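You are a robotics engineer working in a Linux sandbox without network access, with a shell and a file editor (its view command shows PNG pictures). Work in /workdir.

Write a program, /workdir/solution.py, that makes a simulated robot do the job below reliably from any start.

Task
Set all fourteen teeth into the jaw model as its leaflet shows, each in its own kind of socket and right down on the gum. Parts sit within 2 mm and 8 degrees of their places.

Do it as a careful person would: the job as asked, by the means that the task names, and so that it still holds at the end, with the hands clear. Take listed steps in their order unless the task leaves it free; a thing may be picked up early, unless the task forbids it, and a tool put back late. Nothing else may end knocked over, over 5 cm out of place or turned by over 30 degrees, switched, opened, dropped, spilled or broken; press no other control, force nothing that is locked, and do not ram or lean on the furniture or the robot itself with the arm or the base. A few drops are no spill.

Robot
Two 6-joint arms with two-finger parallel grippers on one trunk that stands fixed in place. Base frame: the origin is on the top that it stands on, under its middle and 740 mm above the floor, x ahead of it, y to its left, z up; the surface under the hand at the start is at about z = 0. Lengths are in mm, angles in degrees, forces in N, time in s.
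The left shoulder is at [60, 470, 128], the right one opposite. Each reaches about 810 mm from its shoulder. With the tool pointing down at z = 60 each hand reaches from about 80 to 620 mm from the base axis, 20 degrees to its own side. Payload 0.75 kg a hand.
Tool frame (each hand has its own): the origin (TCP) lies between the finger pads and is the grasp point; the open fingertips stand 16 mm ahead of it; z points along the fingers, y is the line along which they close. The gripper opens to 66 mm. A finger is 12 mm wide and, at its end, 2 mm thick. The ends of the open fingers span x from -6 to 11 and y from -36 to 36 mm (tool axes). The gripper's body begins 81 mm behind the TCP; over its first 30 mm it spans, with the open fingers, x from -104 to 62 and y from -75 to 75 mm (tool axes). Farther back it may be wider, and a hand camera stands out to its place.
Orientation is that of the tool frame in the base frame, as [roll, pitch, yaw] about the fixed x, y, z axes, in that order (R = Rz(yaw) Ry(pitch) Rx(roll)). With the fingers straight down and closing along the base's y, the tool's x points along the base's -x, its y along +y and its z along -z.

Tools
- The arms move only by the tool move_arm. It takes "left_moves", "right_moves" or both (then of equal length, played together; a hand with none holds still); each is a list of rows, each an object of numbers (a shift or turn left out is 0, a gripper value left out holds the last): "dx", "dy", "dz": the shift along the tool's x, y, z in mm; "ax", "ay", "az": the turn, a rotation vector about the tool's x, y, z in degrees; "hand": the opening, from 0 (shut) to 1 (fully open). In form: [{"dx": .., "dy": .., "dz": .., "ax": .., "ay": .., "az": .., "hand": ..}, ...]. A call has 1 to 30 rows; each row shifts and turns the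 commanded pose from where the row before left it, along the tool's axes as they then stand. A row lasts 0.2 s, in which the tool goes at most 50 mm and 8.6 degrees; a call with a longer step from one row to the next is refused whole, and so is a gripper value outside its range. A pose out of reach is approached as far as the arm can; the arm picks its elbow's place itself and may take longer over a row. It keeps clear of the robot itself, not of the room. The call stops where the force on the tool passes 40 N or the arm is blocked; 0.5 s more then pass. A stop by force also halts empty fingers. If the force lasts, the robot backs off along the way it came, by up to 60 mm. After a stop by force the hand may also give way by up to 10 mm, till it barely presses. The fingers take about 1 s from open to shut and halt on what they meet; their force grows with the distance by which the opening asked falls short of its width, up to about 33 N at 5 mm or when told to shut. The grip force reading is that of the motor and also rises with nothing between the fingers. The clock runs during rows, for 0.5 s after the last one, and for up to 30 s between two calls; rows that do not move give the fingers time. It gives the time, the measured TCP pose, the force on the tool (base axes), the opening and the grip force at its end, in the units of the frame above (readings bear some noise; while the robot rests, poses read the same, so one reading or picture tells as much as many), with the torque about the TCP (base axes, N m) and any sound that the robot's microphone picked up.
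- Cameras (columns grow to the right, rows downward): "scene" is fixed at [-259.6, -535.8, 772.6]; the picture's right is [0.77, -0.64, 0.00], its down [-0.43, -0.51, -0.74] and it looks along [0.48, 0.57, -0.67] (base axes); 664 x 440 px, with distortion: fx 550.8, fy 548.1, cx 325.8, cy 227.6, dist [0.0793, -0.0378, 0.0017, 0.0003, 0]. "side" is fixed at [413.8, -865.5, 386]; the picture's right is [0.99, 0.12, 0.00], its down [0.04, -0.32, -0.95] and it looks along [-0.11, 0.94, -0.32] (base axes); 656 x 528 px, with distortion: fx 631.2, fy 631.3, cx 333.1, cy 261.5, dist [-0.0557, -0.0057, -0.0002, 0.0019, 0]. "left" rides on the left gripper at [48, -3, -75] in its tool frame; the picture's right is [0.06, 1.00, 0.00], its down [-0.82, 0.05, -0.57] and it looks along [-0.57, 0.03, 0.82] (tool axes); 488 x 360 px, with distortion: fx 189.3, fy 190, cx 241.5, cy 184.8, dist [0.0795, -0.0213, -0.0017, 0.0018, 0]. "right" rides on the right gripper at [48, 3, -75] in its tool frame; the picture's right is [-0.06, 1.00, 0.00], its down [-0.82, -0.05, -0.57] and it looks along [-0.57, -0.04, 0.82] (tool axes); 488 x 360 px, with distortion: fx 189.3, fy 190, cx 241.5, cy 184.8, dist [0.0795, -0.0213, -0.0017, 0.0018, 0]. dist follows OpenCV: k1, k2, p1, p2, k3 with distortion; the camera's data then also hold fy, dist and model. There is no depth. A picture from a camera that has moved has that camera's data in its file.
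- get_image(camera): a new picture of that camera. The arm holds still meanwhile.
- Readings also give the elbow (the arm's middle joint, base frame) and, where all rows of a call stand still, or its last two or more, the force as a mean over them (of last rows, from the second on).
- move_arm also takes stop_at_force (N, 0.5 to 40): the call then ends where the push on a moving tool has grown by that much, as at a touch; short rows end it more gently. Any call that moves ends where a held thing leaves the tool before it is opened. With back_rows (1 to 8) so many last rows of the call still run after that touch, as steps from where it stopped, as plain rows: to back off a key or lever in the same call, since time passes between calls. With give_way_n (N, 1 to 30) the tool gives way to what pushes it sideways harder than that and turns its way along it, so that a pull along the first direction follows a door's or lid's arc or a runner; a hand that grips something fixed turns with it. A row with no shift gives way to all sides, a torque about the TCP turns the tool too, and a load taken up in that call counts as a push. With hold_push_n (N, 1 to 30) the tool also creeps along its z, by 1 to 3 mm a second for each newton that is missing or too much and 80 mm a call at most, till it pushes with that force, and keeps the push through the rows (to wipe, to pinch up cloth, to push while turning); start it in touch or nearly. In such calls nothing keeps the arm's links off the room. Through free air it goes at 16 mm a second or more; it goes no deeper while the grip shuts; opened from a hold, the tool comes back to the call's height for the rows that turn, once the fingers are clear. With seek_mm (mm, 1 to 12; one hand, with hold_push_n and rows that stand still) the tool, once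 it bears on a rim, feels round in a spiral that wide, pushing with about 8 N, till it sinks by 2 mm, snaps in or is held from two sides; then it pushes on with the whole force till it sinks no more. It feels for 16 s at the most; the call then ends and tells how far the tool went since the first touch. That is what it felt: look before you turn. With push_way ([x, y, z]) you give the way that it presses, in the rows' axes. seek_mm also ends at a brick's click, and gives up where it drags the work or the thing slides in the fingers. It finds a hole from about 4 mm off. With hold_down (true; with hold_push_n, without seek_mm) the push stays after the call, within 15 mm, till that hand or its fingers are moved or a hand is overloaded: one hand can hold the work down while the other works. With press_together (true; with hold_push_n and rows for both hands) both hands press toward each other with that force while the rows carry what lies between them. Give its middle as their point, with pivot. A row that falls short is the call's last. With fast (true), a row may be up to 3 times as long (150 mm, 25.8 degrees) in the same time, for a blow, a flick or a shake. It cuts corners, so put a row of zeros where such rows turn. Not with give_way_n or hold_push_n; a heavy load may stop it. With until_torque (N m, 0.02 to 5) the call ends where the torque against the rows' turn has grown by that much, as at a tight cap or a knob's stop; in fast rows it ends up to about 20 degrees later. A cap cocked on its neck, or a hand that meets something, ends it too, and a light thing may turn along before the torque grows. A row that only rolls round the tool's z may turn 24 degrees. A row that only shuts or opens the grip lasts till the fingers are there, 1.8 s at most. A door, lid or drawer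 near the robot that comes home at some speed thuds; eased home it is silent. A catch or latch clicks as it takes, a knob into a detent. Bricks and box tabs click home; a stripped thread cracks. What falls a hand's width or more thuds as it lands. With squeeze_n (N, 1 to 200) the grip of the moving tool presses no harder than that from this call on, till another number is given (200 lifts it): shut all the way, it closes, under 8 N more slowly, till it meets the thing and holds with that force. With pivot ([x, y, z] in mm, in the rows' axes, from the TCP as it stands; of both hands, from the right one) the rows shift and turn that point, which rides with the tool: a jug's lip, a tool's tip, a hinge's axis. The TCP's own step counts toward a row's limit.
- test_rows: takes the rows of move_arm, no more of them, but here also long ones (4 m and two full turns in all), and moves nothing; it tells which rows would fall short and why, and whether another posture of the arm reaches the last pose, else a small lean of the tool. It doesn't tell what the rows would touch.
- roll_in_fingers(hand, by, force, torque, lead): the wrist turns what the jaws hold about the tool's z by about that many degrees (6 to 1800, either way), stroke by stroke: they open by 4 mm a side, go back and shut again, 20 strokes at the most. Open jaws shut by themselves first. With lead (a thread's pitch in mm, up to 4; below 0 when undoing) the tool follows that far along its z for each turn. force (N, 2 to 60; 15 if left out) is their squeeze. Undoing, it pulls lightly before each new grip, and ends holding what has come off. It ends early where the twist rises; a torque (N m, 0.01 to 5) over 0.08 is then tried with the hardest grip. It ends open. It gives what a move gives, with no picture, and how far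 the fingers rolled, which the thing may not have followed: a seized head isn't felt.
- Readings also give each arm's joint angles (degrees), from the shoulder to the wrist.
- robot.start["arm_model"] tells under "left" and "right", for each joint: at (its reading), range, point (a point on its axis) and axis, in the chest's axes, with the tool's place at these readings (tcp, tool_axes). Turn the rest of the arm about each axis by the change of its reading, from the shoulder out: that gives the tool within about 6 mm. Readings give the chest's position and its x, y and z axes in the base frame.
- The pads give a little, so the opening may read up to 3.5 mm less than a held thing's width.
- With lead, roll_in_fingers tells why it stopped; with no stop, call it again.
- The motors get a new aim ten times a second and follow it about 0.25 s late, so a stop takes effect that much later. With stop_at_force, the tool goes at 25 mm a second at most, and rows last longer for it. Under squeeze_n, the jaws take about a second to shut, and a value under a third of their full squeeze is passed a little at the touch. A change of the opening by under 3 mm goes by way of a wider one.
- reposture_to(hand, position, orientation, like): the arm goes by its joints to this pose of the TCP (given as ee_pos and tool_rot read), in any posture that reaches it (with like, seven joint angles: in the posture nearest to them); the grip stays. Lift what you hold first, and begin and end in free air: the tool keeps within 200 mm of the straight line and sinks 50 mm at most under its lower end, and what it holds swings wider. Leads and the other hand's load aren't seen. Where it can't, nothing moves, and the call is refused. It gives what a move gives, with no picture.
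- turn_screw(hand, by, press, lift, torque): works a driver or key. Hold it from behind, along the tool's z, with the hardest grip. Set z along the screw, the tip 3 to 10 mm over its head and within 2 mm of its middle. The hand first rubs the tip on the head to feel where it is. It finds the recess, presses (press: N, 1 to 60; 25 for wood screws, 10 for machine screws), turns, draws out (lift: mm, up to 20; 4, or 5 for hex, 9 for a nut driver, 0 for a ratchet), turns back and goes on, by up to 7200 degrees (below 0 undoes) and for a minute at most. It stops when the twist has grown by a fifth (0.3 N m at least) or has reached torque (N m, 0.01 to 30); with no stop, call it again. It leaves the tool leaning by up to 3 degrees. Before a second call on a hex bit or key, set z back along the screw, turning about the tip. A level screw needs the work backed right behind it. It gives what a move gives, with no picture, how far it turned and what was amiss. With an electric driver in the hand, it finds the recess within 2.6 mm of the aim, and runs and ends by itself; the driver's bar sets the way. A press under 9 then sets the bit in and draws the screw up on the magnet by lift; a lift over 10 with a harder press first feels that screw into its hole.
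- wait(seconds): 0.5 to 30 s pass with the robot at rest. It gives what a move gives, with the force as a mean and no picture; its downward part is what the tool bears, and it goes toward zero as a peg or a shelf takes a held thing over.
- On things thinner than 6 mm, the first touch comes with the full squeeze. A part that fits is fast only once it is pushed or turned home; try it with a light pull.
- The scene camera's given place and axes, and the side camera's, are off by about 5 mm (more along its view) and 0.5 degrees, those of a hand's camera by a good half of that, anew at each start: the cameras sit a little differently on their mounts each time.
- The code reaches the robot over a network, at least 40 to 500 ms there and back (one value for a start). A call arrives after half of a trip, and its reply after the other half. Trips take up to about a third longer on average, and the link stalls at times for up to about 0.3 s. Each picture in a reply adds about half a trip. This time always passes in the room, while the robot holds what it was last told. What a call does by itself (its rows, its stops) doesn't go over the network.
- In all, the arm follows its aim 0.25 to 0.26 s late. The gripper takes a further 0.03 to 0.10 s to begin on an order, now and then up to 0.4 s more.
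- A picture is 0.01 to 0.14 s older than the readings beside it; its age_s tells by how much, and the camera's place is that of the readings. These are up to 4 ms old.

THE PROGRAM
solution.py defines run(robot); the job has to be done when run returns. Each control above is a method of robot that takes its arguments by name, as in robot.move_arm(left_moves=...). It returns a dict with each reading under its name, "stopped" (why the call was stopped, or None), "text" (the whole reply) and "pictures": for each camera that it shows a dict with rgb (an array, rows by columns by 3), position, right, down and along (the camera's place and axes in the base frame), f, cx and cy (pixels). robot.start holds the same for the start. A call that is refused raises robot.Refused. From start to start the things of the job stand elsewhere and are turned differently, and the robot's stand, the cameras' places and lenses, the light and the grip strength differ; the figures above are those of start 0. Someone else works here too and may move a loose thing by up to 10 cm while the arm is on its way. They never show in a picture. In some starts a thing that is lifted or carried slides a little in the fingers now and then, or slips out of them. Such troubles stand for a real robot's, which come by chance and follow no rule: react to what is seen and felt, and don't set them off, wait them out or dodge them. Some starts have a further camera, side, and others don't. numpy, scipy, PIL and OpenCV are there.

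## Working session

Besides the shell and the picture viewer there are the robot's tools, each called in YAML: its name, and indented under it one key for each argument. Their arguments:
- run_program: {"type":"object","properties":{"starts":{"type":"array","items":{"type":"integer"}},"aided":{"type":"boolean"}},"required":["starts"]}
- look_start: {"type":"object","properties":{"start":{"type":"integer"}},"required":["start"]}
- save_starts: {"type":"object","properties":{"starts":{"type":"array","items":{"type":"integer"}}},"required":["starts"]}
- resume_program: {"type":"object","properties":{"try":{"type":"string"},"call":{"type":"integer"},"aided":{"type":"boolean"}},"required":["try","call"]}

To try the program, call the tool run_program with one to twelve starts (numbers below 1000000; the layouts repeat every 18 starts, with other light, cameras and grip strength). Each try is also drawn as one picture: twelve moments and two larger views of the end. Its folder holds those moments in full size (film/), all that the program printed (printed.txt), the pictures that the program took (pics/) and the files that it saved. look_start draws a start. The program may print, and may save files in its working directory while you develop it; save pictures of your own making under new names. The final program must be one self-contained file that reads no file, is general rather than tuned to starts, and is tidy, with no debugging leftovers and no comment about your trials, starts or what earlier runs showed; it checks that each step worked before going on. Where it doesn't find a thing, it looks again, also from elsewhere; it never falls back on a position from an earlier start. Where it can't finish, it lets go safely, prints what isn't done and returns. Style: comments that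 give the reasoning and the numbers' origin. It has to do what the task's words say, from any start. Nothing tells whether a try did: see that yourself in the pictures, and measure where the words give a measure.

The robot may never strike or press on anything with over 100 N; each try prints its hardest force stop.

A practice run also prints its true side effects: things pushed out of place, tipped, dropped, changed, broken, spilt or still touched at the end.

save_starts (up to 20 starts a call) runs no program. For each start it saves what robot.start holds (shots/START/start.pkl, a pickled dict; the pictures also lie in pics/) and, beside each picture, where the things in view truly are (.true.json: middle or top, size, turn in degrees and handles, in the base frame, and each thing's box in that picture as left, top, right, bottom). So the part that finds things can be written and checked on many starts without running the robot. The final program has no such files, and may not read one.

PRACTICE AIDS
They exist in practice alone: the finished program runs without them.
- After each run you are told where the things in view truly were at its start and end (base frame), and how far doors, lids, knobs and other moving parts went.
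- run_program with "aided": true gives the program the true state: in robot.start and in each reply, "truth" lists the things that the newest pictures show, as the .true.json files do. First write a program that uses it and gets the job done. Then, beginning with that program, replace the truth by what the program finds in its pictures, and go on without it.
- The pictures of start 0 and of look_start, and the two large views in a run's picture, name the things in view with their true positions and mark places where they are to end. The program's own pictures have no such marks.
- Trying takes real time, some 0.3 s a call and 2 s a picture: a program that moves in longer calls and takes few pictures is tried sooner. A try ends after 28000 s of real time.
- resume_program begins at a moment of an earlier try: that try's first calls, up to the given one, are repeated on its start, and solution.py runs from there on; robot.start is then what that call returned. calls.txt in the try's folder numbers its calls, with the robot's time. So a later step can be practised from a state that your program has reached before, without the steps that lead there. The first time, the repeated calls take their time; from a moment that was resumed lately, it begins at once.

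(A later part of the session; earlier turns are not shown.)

View /workdir/v/show.png

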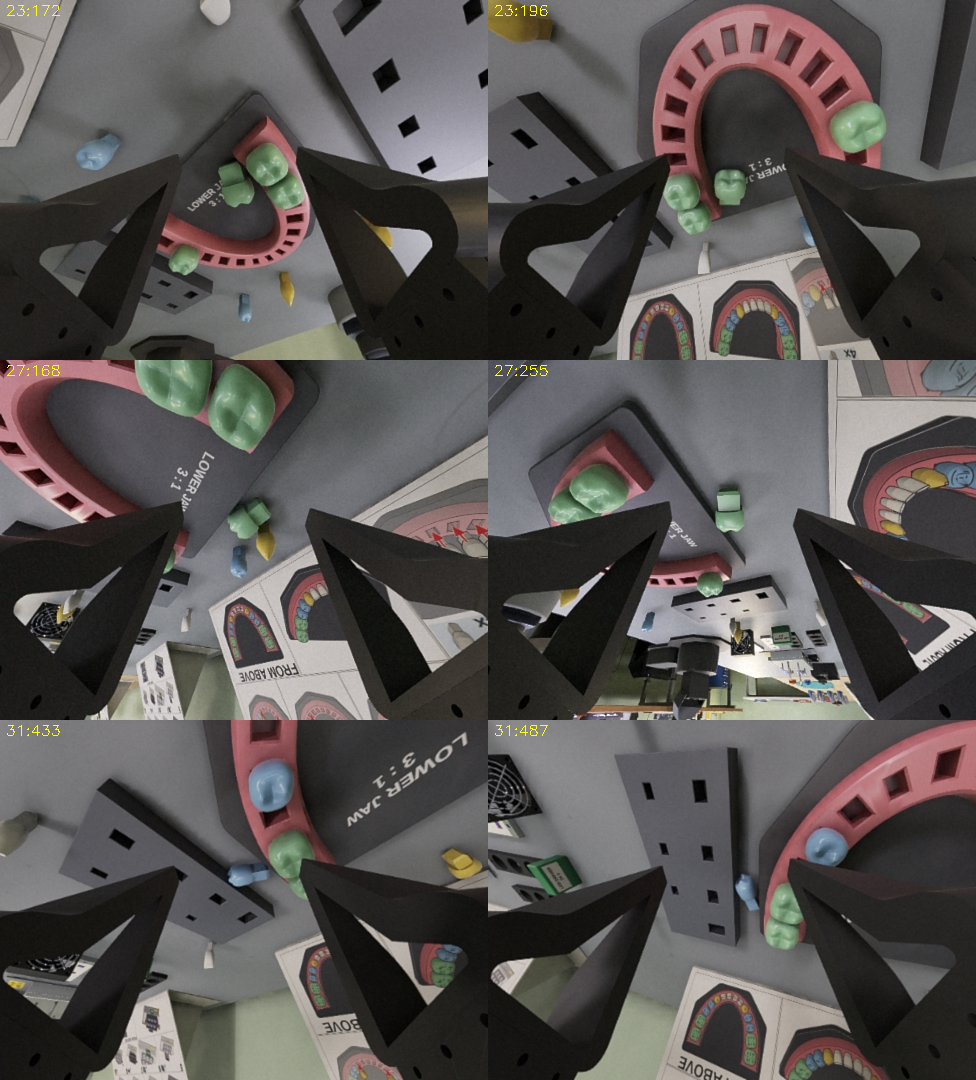

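```bash
cd /workdir; ls; wc -l src/*.py; cat expbase.py; cat dev_solution.py; cat drop_solution.py
```

```text
G.pkl
G2.pkl
__pycache__
an1.py
an2.py
around.sh
cal.pkl
cal1.py
cal1b.py
cal2.py
cal3.py
calb.pkl
data.py
dev.py
dev_solution.py
drop_solution.py
edit.py
expbase.py
fing.pkl
fing.py
g.npy
g2.npy
inhand.pkl
ins.pkl
jawfit.py
jawpics.pkl
kin.py
mkins.py
mkset.py
pics
rec.py
replay.py
routes.pkl
runs
set015.pkl
shots
show.py
solution.py
src
src_014
src_015
src_016
src_017
src_old1
start0
surveys.pkl
t1.py
t10.py
t11.py
t12.py
t13.py
t14.py
t15.py
t16.py
t17.py
t18.py
t19.py
t2.py
t20.py
t21.py
t3.py
t4.py
t5.py
t6.py
t7.py
t8.py
t9.py
tools.py
toothfit.py
toothfit2.py
tv.pkl
v
  142 src/a_head.py
  149 src/b_picture.py
  223 src/c_shapes.py
  299 src/d_find.py
  139 src/e_arm.py
   30 src/f_calib.py
  194 src/g_room.py
  130 src/h_plan.py
   72 src/i_load.py
  301 src/j_place.py
  326 src/k_job.py
 2005 total
import glob as _g, os as _o
_src=''.join(open(n).read() for n in sorted(_g.glob(_o.environ.get('SRC','/workdir/src')+'/*.py')))
exec(compile(_src,'/tmp/all_src.py','exec')); open('/tmp/all_src.py','w').write(_src)
import pickle
np.set_printoptions(precision=2,suppress=True,linewidth=200,legacy='1.25')
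class DBG: out=None; robot=None; events=[]
def log(*a):
    k=DBG.robot.k if DBG.robot else 0
    print(f'[{k}]',*a,file=DBG.out,flush=True)
def event(name,**kw): DBG.events.append((name,DBG.robot.k if DBG.robot else 0,kw))
import sys; sys.path.insert(0,'/workdir')
import expbase as E, pickle, time, traceback
from rec import Rec
def run(robot):
    robot=Rec(robot); E.DBG.robot=robot; E.DBG.out=open('log.txt','w'); E.DBG.events=[]; t=time.process_time(); said=[]
    def pr(*a): E.log('PRINT',*a); said.append(' '.join(map(str,a)))
    E.print=lambda *a,**k: print(*a,**k) if 'file' in k else pr(*a)
    open('src.txt','w').write(E._src)
    try: E.run(robot)
    except Exception: traceback.print_exc(file=E.DBG.out); print(traceback.format_exc()[-400:])
    finally: pickle.dump(E.DBG.events,open('events.pkl','wb')); E.DBG.out.flush()
    print('calls',robot.k,'cpu',round(time.process_time()-t),'misses',open('log.txt').read().count('MISS'),'troubles',len(said)); print('\n'.join(s[:110] for s in said[:5]+said[5:][-1:]))
# practice only: lets teeth fall now and then, to try out the recovery
import sys; sys.path.insert(0,'/workdir')
import expbase as E, numpy as np, dev_solution as D
def run(robot):
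    rng=np.random.default_rng(int(abs(robot.start['right_ee_pos'][0]*1000+robot.start['left_ee_pos'][1]*10))); hover=E.Workplace.hover; n=[0]
    def hov(self,arm,tool):
        if self.load and self.load.goes==1 and n[0]<4 and rng.random()<0.25:
            n[0]+=1; part=rng.choice([0.3,0.6,0.85,1.0]); mid=tool.copy(); mid[:3,3]=arm.tool[:3,3]+part*(tool-arm.tool)[:3,3]
            if self.travel(arm,mid):
                E.log('DROP',self.load.kind.name,arm.tool[:3,3]); arm.grip(arm.opening+14); arm.grip(0)
        hover(self,arm,tool)
    E.Workplace.hover=hov
    try: D.run(robot)
    finally: E.Workplace.hover=hover
```

```bash
cd /workdir; cat src/a_head.py src/b_picture.py src/c_shapes.py
```

```text
"""Set the fourteen teeth into the jaw model, in the order of its leaflet.

The readings of the arms are millimetres and degrees off, so everything that
has to fit is measured with the hand cameras, by laying the outlines of known
shapes (jaw, teeth, fingers) over the edges in a picture.

Lengths are in mm and angles in degrees. A pose is a 4 x 4 matrix; unless
said otherwise it is given in the base frame, whose z = 0 is the table.
"""
import contextlib
import copy
import functools
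import itertools

import cv2
import numpy as np
from scipy.interpolate import CubicSpline, PchipInterpolator
from scipy.optimize import least_squares
from scipy.spatial import ConvexHull, cKDTree
from scipy.spatial.transform import Rotation


class Trouble(Exception):
    """A step did not work; the caller looks again and tries anew."""


# ---------------------------------------------------------------- geometry

def pose(shift=(0, 0, 0), turn=(0, 0, 0)):
    """The pose with this origin, turned by this rotation vector."""
    result = np.eye(4)
    result[:3, :3] = cv2.Rodrigues(np.radians(np.array(turn, float)))[0]
    result[:3, 3] = shift
    return result


def on_table(x, y, yaw=0, z=0):
    return pose((x, y, z), (0, 0, yaw))


def inverse(frame):
    result = np.eye(4)
    result[:3, :3] = frame[:3, :3].T
    result[:3, 3] = -frame[:3, 3] @ frame[:3, :3]
    return result


def carry(frame, points):
    """Points given in a frame's own axes, as seen from outside."""
    return np.asarray(points, float) @ frame[:3, :3].T + frame[:3, 3]


def shifted(frame, by):
    return pose(by) @ frame


def offset(start, end):
    """Shift and rotation vector from one pose to another, in the first one's axes."""
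    step = inverse(start) @ end
    return np.r_[step[:3, 3], np.degrees(cv2.Rodrigues(step[:3, :3])[0].ravel())]


def unit(vectors):
    return vectors / (np.linalg.norm(vectors, axis=-1, keepdims=True) + 1e-12)


def grid(*axes):
    """All combinations of the given coordinates, one point to a row."""
    return np.stack(np.meshgrid(*axes, indexing="ij"), -1).reshape(-1, len(axes)).astype(float)


def inside_outline(corners, points):
    """Which points lie, seen from above, within the corners' convex hull."""
    edges = ConvexHull(corners[:, :2]).equations
    return (points[..., :2] @ edges[:, :2].T + edges[:, 2]).max(-1) < 0


def tool_pose(place, yaw=0, tilt=0, roll=0):
    """Fingers down, then turned about the vertical, the tool's y and its x.

    A positive tilt raises the camera's side of the hand."""
    return (pose(place, (0, 0, yaw)) @ pose(turn=(0, 180 + tilt, 0))
            @ pose(turn=(roll, 0, 0)))


# -------------------------------------------------------------- kinematics

# Link lengths and joint ranges are those of the robot's arm model, less some
# room for the joints' zero errors. For fine work the ranges are narrower: near
# a stretched elbow or a straight wrist a small step of the tool is a large one
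# of the joints, and their friction spoils it.
SHOULDER = {"left": np.array([60, 470, 128.0]), "right": np.array([60, -470, 128.0])}
UPPER_ARM, FOREARM, WRIST_TO_TCP = np.hypot(300, 60), 300.0, 199.7
ELBOW_BEND = np.degrees(np.arctan2(60, 300))
TRAVEL_RANGE = np.array([[-160, -98, 24, -125, 12, -169], [160, 66, 170, 125, 121, 169]])
WORK_RANGE = np.array([[-150, -95, 36, -110, 18, -164], [150, 63, 165, 110, 118, 164]])


def about_z(angle):
    c, s = np.cos(np.radians(angle)), np.sin(np.radians(angle))
    return np.array([[c, -s, 0], [s, c, 0], [0, 0, 1]])


def about_y(angle):
    c, s = np.cos(np.radians(angle)), np.sin(np.radians(angle))
    return np.array([[c, 0, s], [0, 1, 0], [-s, 0, c]])


def elbow_at(side, joints):
    return SHOULDER[side] + UPPER_ARM * about_z(joints[0]) @ about_y(joints[1] + ELBOW_BEND)[:, 2]


def forward(side, joints):
    """The tool's pose at these six joint angles."""
    forearm = about_z(joints[0]) @ about_y(joints[1] + joints[2])
    tool = np.eye(4)
    tool[:3, :3] = forearm @ about_z(joints[3]) @ about_y(joints[4]) @ about_z(joints[5])
    tool[:3, 3] = elbow_at(side, joints) + FOREARM * forearm[:, 2] + WRIST_TO_TCP * tool[:3, 2]
    return tool


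def solve_joints(side, tool):
    """The elbow-up joint angles for a tool pose; a stretched arm if it is too far."""
    wrist = tool[:3, 3] - WRIST_TO_TCP * tool[:3, 2] - SHOULDER[side]
    span = np.linalg.norm(wrist)
    squares = UPPER_ARM ** 2 - FOREARM ** 2
    cosines = [wrist[2] / span, (span ** 2 + squares) / (2 * UPPER_ARM * span),
               (span ** 2 - squares) / (2 * FOREARM * span)]
    slope, at_shoulder, at_wrist = np.degrees(np.arccos(np.clip(cosines, -1, 1)))
    waist = np.degrees(np.arctan2(wrist[1], wrist[0]))
    shoulder = slope - at_shoulder - ELBOW_BEND
    hand = (about_z(waist) @ about_y(slope + at_wrist)).T @ tool[:3, :3]
    hand_angles = np.degrees([np.arctan2(hand[1, 2], hand[0, 2]),
                              np.arccos(np.clip(hand[2, 2], -1, 1)),
                              np.arctan2(hand[2, 1], -hand[2, 0])])
    return np.r_[waist, shoulder, slope + at_wrist - shoulder, hand_angles]


def within(limits, joints):
    return bool(np.all(joints >= limits[0]) and np.all(joints <= limits[1]))


# ---------------------------------------------------------------- pictures

def stated_camera(data):
    axes = np.array([data["right"], data["down"], data["along"]]).T
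    camera = pose(data["position"])
    camera[:3, :3] = Rotation.from_matrix(axes).as_matrix()
    return camera


class Picture:
    """An image, its camera's pose and a mask of the pixels that nothing hides."""

    def __init__(self, data, camera):
        self.rgb = data["rgb"].astype(np.float32)
        self.camera = camera
        self.focal = np.array([data["f"], data["fy"]])
        self.centre = np.array([data["cx"], data["cy"]])
        self.distortion = np.array(data["dist"], float)
        self.unmask()

    def unmask(self):
        self.clear = np.zeros(self.rgb.shape[:2], np.uint8)
        self.clear[3:-3, 3:-3] = 1

    def copy(self):
        """The same picture with a mask of its own."""
        twin = copy.copy(self)
        twin.clear = self.clear.copy()
        return twin

    @property
    def eye(self):
        return self.camera[:3, 3]

    def project(self, points):
        """Pixels of points in the base frame (OpenCV's lens model)."""
        local = (points - self.eye) @ self.camera[:3, :3]
        depth = np.maximum(local[..., 2], 1.0)
        x, y = local[..., 0] / depth, local[..., 1] / depth
        k1, k2, p1, p2 = self.distortion[:4]
        # The polynomial folds back outside the picture, so it is held there.
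        r2 = np.minimum(x * x + y * y, 3.0)
        radial = 1 + k1 * r2 + k2 * r2 * r2
        xc, yc = np.clip(x, -2, 2), np.clip(y, -2, 2)
        bent = np.stack([x * radial + 2 * p1 * xc * yc + p2 * (r2 + 2 * xc * xc),
                         y * radial + 2 * p2 * xc * yc + p1 * (r2 + 2 * yc * yc)], -1)
        return bent * self.focal + self.centre

    def at_height(self, pixels, height):
        """Where the rays of these pixels meet a level plane."""
        matrix = np.eye(3)
        matrix[[0, 1], [0, 1]], matrix[:2, 2] = self.focal, self.centre
        flat = cv2.undistortPoints(np.array(pixels, float).reshape(-1, 1, 2),
                                   matrix, self.distortion)[:, 0]
        rays = np.c_[flat, np.ones(len(flat))] @ self.camera[:3, :3].T
        return self.eye + rays * ((height - self.eye[2]) / np.minimum(rays[:, 2:], -1e-3))

    def shows(self, pixels):
        column = np.clip(pixels[..., 0].round(), 0, self.clear.shape[1] - 1).astype(int)
        row = np.clip(pixels[..., 1].round(), 0, self.clear.shape[0] - 1).astype(int)
        return self.clear[row, column] > 0

    def hide(self, points, margin=3):
        """Mask out the convex thing with these corner points."""
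        pixels = np.clip(self.project(points), -3000, 3000).round().astype(np.int32)
        hull = cv2.convexHull(pixels)
        cv2.fillConvexPoly(self.clear, hull, 0)
        cv2.polylines(self.clear, [hull], True, 0, 2 * margin + 1)


def sample(image, pixels):
    """Interpolated values at a two-dimensional array of pixels."""
    pixels = pixels.astype(np.float32)
    return cv2.remap(image, pixels[..., 0], pixels[..., 1], cv2.INTER_LINEAR,
                     borderMode=cv2.BORDER_REPLICATE)


def normals_along(picture, frame, points, tangents, outward):
    """Unit normals, in the picture, of edges that run along the tangents."""
    pixels = picture.project(carry(frame, points))
    along = picture.project(carry(frame, points + 0.1 * tangents)) - pixels
    out = picture.project(carry(frame, points + 0.1 * outward)) - pixels
    normals = unit(along[:, ::-1] * [1, -1])
    return normals * np.sign(np.sum(normals * out, 1, keepdims=True))


def find_edges(picture, pixels, normals, contrast, reach):
    """How far along each normal the best edge lies, and how strong it is.

    contrast turns colour steps (points x places x RGB) into strengths."""
    steps = np.arange(-reach - 1.5, reach + 1.51, 0.5)
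    line = pixels[:, None] + steps[:, None] * normals[:, None]
    aside = (normals[:, ::-1] * [1, -1])[:, None]
    profile = sum(sample(picture.rgb, line + k * aside) for k in (-1, 0, 1)) / 3
    strength = contrast((profile[:, 3:-1] + profile[:, 4:]
                         - profile[:, 1:-3] - profile[:, :-4]) / 2)
    steps = steps[2:-2]
    # Of two like edges the nearer one is taken; a parabola gives the fraction.
    best = np.argmax(strength * np.exp(-0.5 * (steps / reach) ** 2), 1).clip(1, len(steps) - 2)
    rows = np.arange(len(pixels))
    before, peak, after = (strength[rows, best + k] for k in (-1, 0, 1))
    fraction = 0.5 * (before - after) / np.minimum(before - 2 * peak + after, -1e-6)
    return steps[best] + 0.5 * fraction.clip(-1, 1), np.maximum(peak, 0)


class Fit:
    """The pose of a shape whose outline has been laid over a picture's edges.

    spread is how far the guess may be off (one sigma): along and about the
    axes of the pivot frame. reaches are the search widths in pixels, round by
    round. share tells which part of the outline ended on an edge, count how
    many points that is, and doubt the spread that is left."""

    PIXEL_NOISE = 0.5    # twice the scatter of one point, as neighbours err alike

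    def __init__(self, picture, shape, guess, spread, reaches, pivot=None):
        pivot = pose(guess[:3, 3]) if pivot is None else pivot
        local = inverse(pivot) @ guess
        prior = np.diag(1 / np.square(np.array(spread, float)))
        change, information = np.zeros(6), prior
        self.pose, self.share, self.count = guess, 0.0, 0
        for reach in reaches:
            points, normals, contrast = shape.outline(picture, self.pose)
            if len(points) < 8:
                break
            pixels = picture.project(carry(self.pose, points))
            found, strength = find_edges(picture, pixels, normals, contrast, reach)

            def gap(trial):
                moved = carry(pivot @ pose(trial[:3], trial[3:]) @ local, points)
                return found - np.sum((picture.project(moved) - pixels) * normals, 1)

            slopes = np.array([found - gap(change + 0.01 * e) for e in np.eye(6)]).T / 0.01
            trust = np.clip(strength / shape.CLEAR_EDGE, 0, 1) ** 2
            noise = max(self.PIXEL_NOISE, reach / 4)
            rest = found
            for _ in range(3):      # reweighted least squares with Cauchy weights
                weights = trust / (noise ** 2 + rest ** 2)
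                information = slopes.T @ (slopes * weights[:, None]) + prior
                change = change + np.linalg.solve(
                    information, slopes.T @ (weights * rest) - prior @ change)
                rest = gap(change)
            self.pose = pivot @ pose(change[:3], change[3:]) @ local
            hits = np.clip(2 * strength / shape.CLEAR_EDGE, 0, 1) * np.exp(-0.5 * (rest / 0.8) ** 2)
            self.share, self.count = hits.mean(), hits.sum()
        self.change = change
        self.doubt = np.sqrt(np.diag(np.linalg.inv(information)))


# ------------------------------------------------------------------ shapes
# All measures below were taken from close pictures of the parts themselves.

class Fingers:
    """The two finger wedges in the tool frame, at one opening."""

    CLEAR_EDGE = 20
    TIP = 16.0          # the fingertips stand this far ahead of the TCP
    MIDDLE = 2.5        # and their middle this far toward the camera
    # One finger, y counted from its gripping face: the edges that the camera
    # sees (far inner edge, end, near outer edge) and the knuckle behind them.
    EDGES = np.array([[[-1.5, 0.1, 16], [-18.1, 4.7, -30]],
                      [[8.4, 0.1, 16], [-1.5, 0.1, 16]],
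                      [[8.4, 1.8, 16], [13.6, 13.2, -10]]])
    WEDGE = np.array([[-1.5, 0, 16], [8.4, 0, 16], [8.4, 2, 16], [13.6, 13.2, -10],
                      [-18, 4.7, -30], [21, 29, -45], [-27, 5, -55], [27, 5, -55]])
    KNUCKLE = np.array([[31, 4, -50], [31, 25, -50], [31, 60, -50], [-27, 5, -55],
                        [10, 60, -75], [10, 5, -75]])

    def __init__(self, opening):
        self.opening = opening

    def both(self, points):
        one = points + [0, self.opening / 2, 0]
        return one, one * [1, -1, 1]

    def outline(self, picture, tool):
        parts = [np.linspace(0.08, 0.9, 14), [0.3, 0.5, 0.7], np.linspace(0.1, 0.9, 14)]
        points = np.vstack([a + np.outer(f, b - a) for (a, b), f in zip(self.EDGES, parts)])
        tangents = np.vstack([[b - a] * len(f) for (a, b), f in zip(self.EDGES, parts)])
        outward = points - [2.5, 6, -5]
        mirror = np.array([1, -1, 1])
        points = np.vstack(self.both(points))
        normals = normals_along(picture, tool, points, unit(np.vstack([tangents, tangents * mirror])),
                                unit(np.vstack([outward, outward * mirror])))
        return points, normals, lambda step: step.mean(2)      # black on anything

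    def hide_in(self, picture, tool):
        for part in self.both(self.WEDGE) + self.both(self.KNUCKLE):
            picture.hide(carry(tool, part))


class ToothShape:
    """A kind of tooth: origin under the root, z up, x along the row of teeth.

    The root is a box. The crown is a stack of rounded rectangles
    (superellipses), and a half turn about z leaves the tooth as it was."""

    CLEAR_EDGE = 14
    sunk = -1       # the outline below this height is left out
    KNOTS = [0, 0.12, 0.28, 0.45, 0.62, 0.78, 0.9, 1]     # parts of the crown's height

    def __init__(self, name, root, height, along, across, squareness, grip_height, tint, rests):
        self.name, self.root, self.height = name, np.array(root), height
        self.tint, self.rests = np.array(tint), rests
        levels = np.interp(np.arange(15) / 2, np.arange(8), self.KNOTS)
        angles = np.radians(np.arange(4.5, 360, 9))
        ring = np.c_[np.cos(angles), np.sin(angles)]
        ring /= np.sum(np.abs(ring) ** squareness, 1, keepdims=True) ** (1 / squareness)
        widths = PchipInterpolator(self.KNOTS, np.c_[along, across])(levels)
        self.crown = np.vstack([np.c_[ring * w, np.full(len(ring), z)] for w, z in
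                                zip(widths, root[2] + levels * (height - root[2]))])
        self.box = grid([-root[0], root[0]], [-root[1], root[1]], [0, root[2]])
        self.points = np.vstack([self.crown, self.box])
        self.belly = np.array([0, 0, grip_height])
        self.solid = np.vstack([self.crown.reshape(15, -1, 3)[::2, ::2].reshape(-1, 3), self.box])

    def in_gum(self):
        """The same shape without the part that a socket hides."""
        shape = copy.copy(self)
        shape.sunk = JAW.DEPTH + 3
        return shape

    def resting(self, yaw, tilt, side):
        """The tooth on the table with its belly over the origin, tipped toward its x or y."""
        frame = on_table(0, 0, yaw) @ pose(turn=(0, tilt, 0)) @ on_table(0, 0, side) @ pose(-self.belly)
        return shifted(frame, (0, 0, -carry(frame, self.solid)[:, 2].min()))

    def width(self, held):
        """The tooth's width between the fingers, given its pose in the tool frame."""
        return np.ptp(carry(held, self.points)[:, 1])

    def outline(self, picture, frame):
        """The hulls of crown and root, each without what the other one covers."""
        hulls = []
        for points in (self.crown, self.box):
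            pixels = picture.project(carry(frame, points)).clip(-500, 1000)
            order = cv2.convexHull(pixels.astype(np.float32), returnPoints=False)[:, 0]
            sides = np.roll(pixels[order], -1, 0) - pixels[order]
            hulls.append((points[order], pixels[order], sides, unit(sides[:, ::-1] * [1, -1])))
        all_points, all_normals = [], []
        for (points, pixels, sides, normals), other in zip(hulls, hulls[::-1]):
            ends = np.r_[0, np.cumsum(np.linalg.norm(sides, axis=1))]
            places = np.interp(np.arange(0.7, ends[-1], 1.5), ends, np.arange(len(ends)))
            side, part = places.astype(int), (places % 1)[:, None]
            spots = pixels[side] + part * sides[side]
            outside = np.sum((spots[:, None] - other[1]) * other[3], 2).max(1) > 1.2
            spatial = points[side] + part * (np.roll(points, -1, 0) - points)[side]
            keep = outside & picture.shows(spots) & (spatial[:, 2] >= self.sunk)
            all_points.append(spatial[keep])
            all_normals.append(normals[side][keep])
        return np.vstack(all_points), np.vstack(all_normals), self.contrast

    @staticmethod
    def contrast(step):
        """Any change of colour counts, hue more than brightness: shadows have no hue."""
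        mixed = step @ np.array([[1 / 3, 2, 0.75], [1 / 3, -2, 0.75], [1 / 3, 0, -1.5]], np.float32)
        return np.linalg.norm(mixed, axis=-1)


# root: half sizes and height; along, across: half widths of the crown at KNOTS;
# grip_height: the crown's belly, where its sides are parallel;
# tint: log(red / green) and log(blue / green), less those of the table;
# rests: the tilts at which it can lie, and whether tipped toward its x (0) or y (90).
MOLAR = ToothShape("molar", (10.75, 7.7, 15.5), 37.8,
                   (12.8, 14.2, 15.1, 15.2, 15.3, 14.9, 12.9, 10.5),
                   (11.6, 13.3, 14.6, 14.7, 14.6, 13.7, 11.8, 9.5), 3.2, 26, (-0.21, -0.24),
                   ((72, 90), (79, 0), (90, 90), (90, 0), (180, 0)))
PREMOLAR = ToothShape("premolar", (5.65, 8.15, 17.0), 40.0,
                      (8.7, 9.5, 9.85, 10.1, 10.05, 9.1, 5.7, 1.7),
                      (10.9, 11.5, 11.6, 11.7, 11.4, 10.0, 8.1, 6.7), 2.37, 26, (-0.2, 0.11),
                      ((80, 0), (86, 90)))
CANINE = ToothShape("canine", (5.05, 7.0, 17.0), 47.0,
                    (8.1, 8.8, 9.25, 9.7, 9.4, 6.5, 4.0, 1.6),
                    (9.8, 10.4, 10.4, 9.5, 7.2, 4.8, 3.0, 1.5), 2.32, 25, (0.12, -0.73),
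                    ((82, 0), (88, 90)))
INCISOR = ToothShape("incisor", (3.6, 5.7, 16.2), 43.3,
                     (6.0, 6.9, 7.25, 7.6, 7.9, 8.15, 8.15, 7.6),
                     (7.8, 8.5, 8.5, 8.15, 5.9, 4.0, 2.5, 1.25), 2.9, 25, (0.025, -0.12),
                     ((85, 0), (91, 90)))
KINDS = (MOLAR, PREMOLAR, CANINE, INCISOR)      # the leaflet's steps 2 to 5


class JawShape:
    """The jaw model: origin on the table under its middle, y toward the molars."""

    CLEAR_EDGE = 20
    TOP, PLATE = 37.0, 16.3     # heights of the gum and of the black plate under it
    DEPTH = 16.0                # by which a tooth sinks until its crown is on the gum
    filled = ()                 # numbers of the sockets that hold a tooth
    CORNERS = np.array([(side * x, y, 16.3) for x, y in ((104, 88), (104, -24), (44, -92))
                        for side in (1, -1)])     # of the plate
    # The sockets of one side from front to back, as the leaflet fills them:
    # kind, x, y and the direction of the row there.
    SOCKETS = ((INCISOR, 8.84, -65.02, 10.7), (INCISOR, 25.46, -58.81, 29.7),
               (CANINE, 40.72, -46.86, 45.4), (PREMOLAR, 53.83, -29.99, 58.1),
               (PREMOLAR, 63.68, -10.51, 68.0), (MOLAR, 71.61, 15.11, 77.5),
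               (MOLAR, 75.85, 46.69, 87.7))
    # At each socket and at the gum's end: the way from the front, and the
    # gum's half width toward the tongue and toward the cheek.
    WAY = (9.0, 27.9, 48.5, 71.2, 94.4, 121.3, 153.3, 173.9)
    INNER = (13.98, 14.71, 15.51, 16.75, 18.01, 19.15, 19.16, 18.58)
    OUTER = (13.74, 14.44, 15.30, 16.47, 17.76, 18.85, 18.82, 19.90)
    END, END_TURN, FILLET, FLARE = 20.6, 4.6, 2.6, 1.95

    def __init__(self):
        self.sockets = [(kind, on_table(side * x, y, side * yaw, self.TOP))
                        for kind, x, y, yaw in self.SOCKETS for side in (1, -1)]
        # Rims: three points on each side of a socket, half-way down its chamfer.
        rims = []
        for kind, socket in self.sockets:
            for axis, sign, part in itertools.product((0, 1), (1, -1), (-0.5, 0, 0.5)):
                out, along = sign * np.eye(3)[axis], np.eye(3)[1 - axis]
                point = (out + part * along) * (kind.root + 0.1) - [0, 0, 0.5]
                rims.append([carry(socket, point), socket[:3, :3] @ along, socket[:3, :3] @ out])
        self.rims = np.array(rims)
        # Walls: cuts across the gum, from its rounded top edge down to the plate.
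        last = self.sockets[-2][1] @ on_table(0, 0, self.END_TURN)
        row = np.array([s[1:3] for s in self.SOCKETS] + [carry(last, (self.END, 0, 0))[:2]])
        way = np.r_[-np.array(self.WAY[::-1]), self.WAY]
        curve = CubicSpline(way, np.c_[np.vstack([row[::-1] * [-1, 1], row]), 0 * way])
        stations = np.linspace(-170, 170, 111)
        self.ridge, tangents = curve(stations) + [0, 0, self.TOP], unit(curve(stations, 1))
        bend = np.radians([90, 67, 45, 22, 0])
        wider = np.r_[self.FILLET * (np.cos(bend) - 1), self.FLARE]
        lower = np.outer(np.r_[self.FILLET * (1 - np.sin(bend)), self.TOP - self.PLATE], [0, 0, 1])
        cuts, axes = [], []
        for sign, widths in ((-1, self.INNER), (1, self.OUTER)):
            half = CubicSpline(way, widths[::-1] + widths)(stations)
            for centre, along, width in zip(self.ridge, tangents, half):
                out = sign * np.array([along[1], -along[0], 0])
                cuts.append(centre + np.outer(width + wider, out) - lower)
                axes.append([along, out])
        for mirror, across in itertools.product(([1, 1, 1], [-1, 1, 1]), np.linspace(-12, 12, 7)):
            corner = carry(last, (self.END, across, 0))
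            cuts.append((corner - lower * (np.arange(6) == 5)[:, None]) * mirror)
            axes.append([last[:3, 1] * mirror, last[:3, 0] * mirror])
        self.cuts, self.cut_axes = np.array(cuts), np.array(axes)
        floor = grid(np.linspace(-103, 103, 27), np.linspace(-91, 87, 23), [self.PLATE])
        self.solid = np.vstack([floor[inside_outline(self.CORNERS, floor)], self.ridge,
                                self.cuts[::2, 2], self.cuts[::2, 4] - [0, 0, 8]])

    def holding(self, filled):
        shape = copy.copy(self)
        shape.filled = filled
        return shape

    def seat(self, frame, number):
        """The pose of a tooth that is right down in this socket."""
        return frame @ self.sockets[number][1] @ pose((0, 0, -self.DEPTH))

    def hide_teeth(self, picture, frame, numbers):
        for number in numbers:
            picture.hide(carry(self.seat(frame, number), self.sockets[number][0].solid[:-8]), 2)

    def outline(self, picture, frame):
        """The gum's silhouette (pink against the rest) and the sockets' dark rims."""
        picture = picture.copy()
        self.hide_teeth(picture, frame, self.filled)
        tangents, outward = self.cut_axes[:, 0], self.cut_axes[:, 1]
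        normals = normals_along(picture, frame, self.cuts[:, 2], tangents, outward)
        outermost = np.sum(picture.project(carry(frame, self.cuts)) * normals[:, None], 2).argmax(1)
        points = np.vstack([self.cuts[np.arange(len(self.cuts)), outermost], self.rims[:, 0]])
        normals = normals_along(picture, frame, points, np.vstack([tangents, self.rims[:, 1]]),
                                np.vstack([outward, self.rims[:, 2]]))
        colours = np.array([[-1, 1, 0]] * len(self.cuts) + [[0.6, 0, 0]] * len(self.rims))
        keep = picture.shows(picture.project(carry(frame, points)))
        return points[keep], normals[keep], lambda step: np.sum(step * colours[keep, None], 2)


JAW = JawShape()
```

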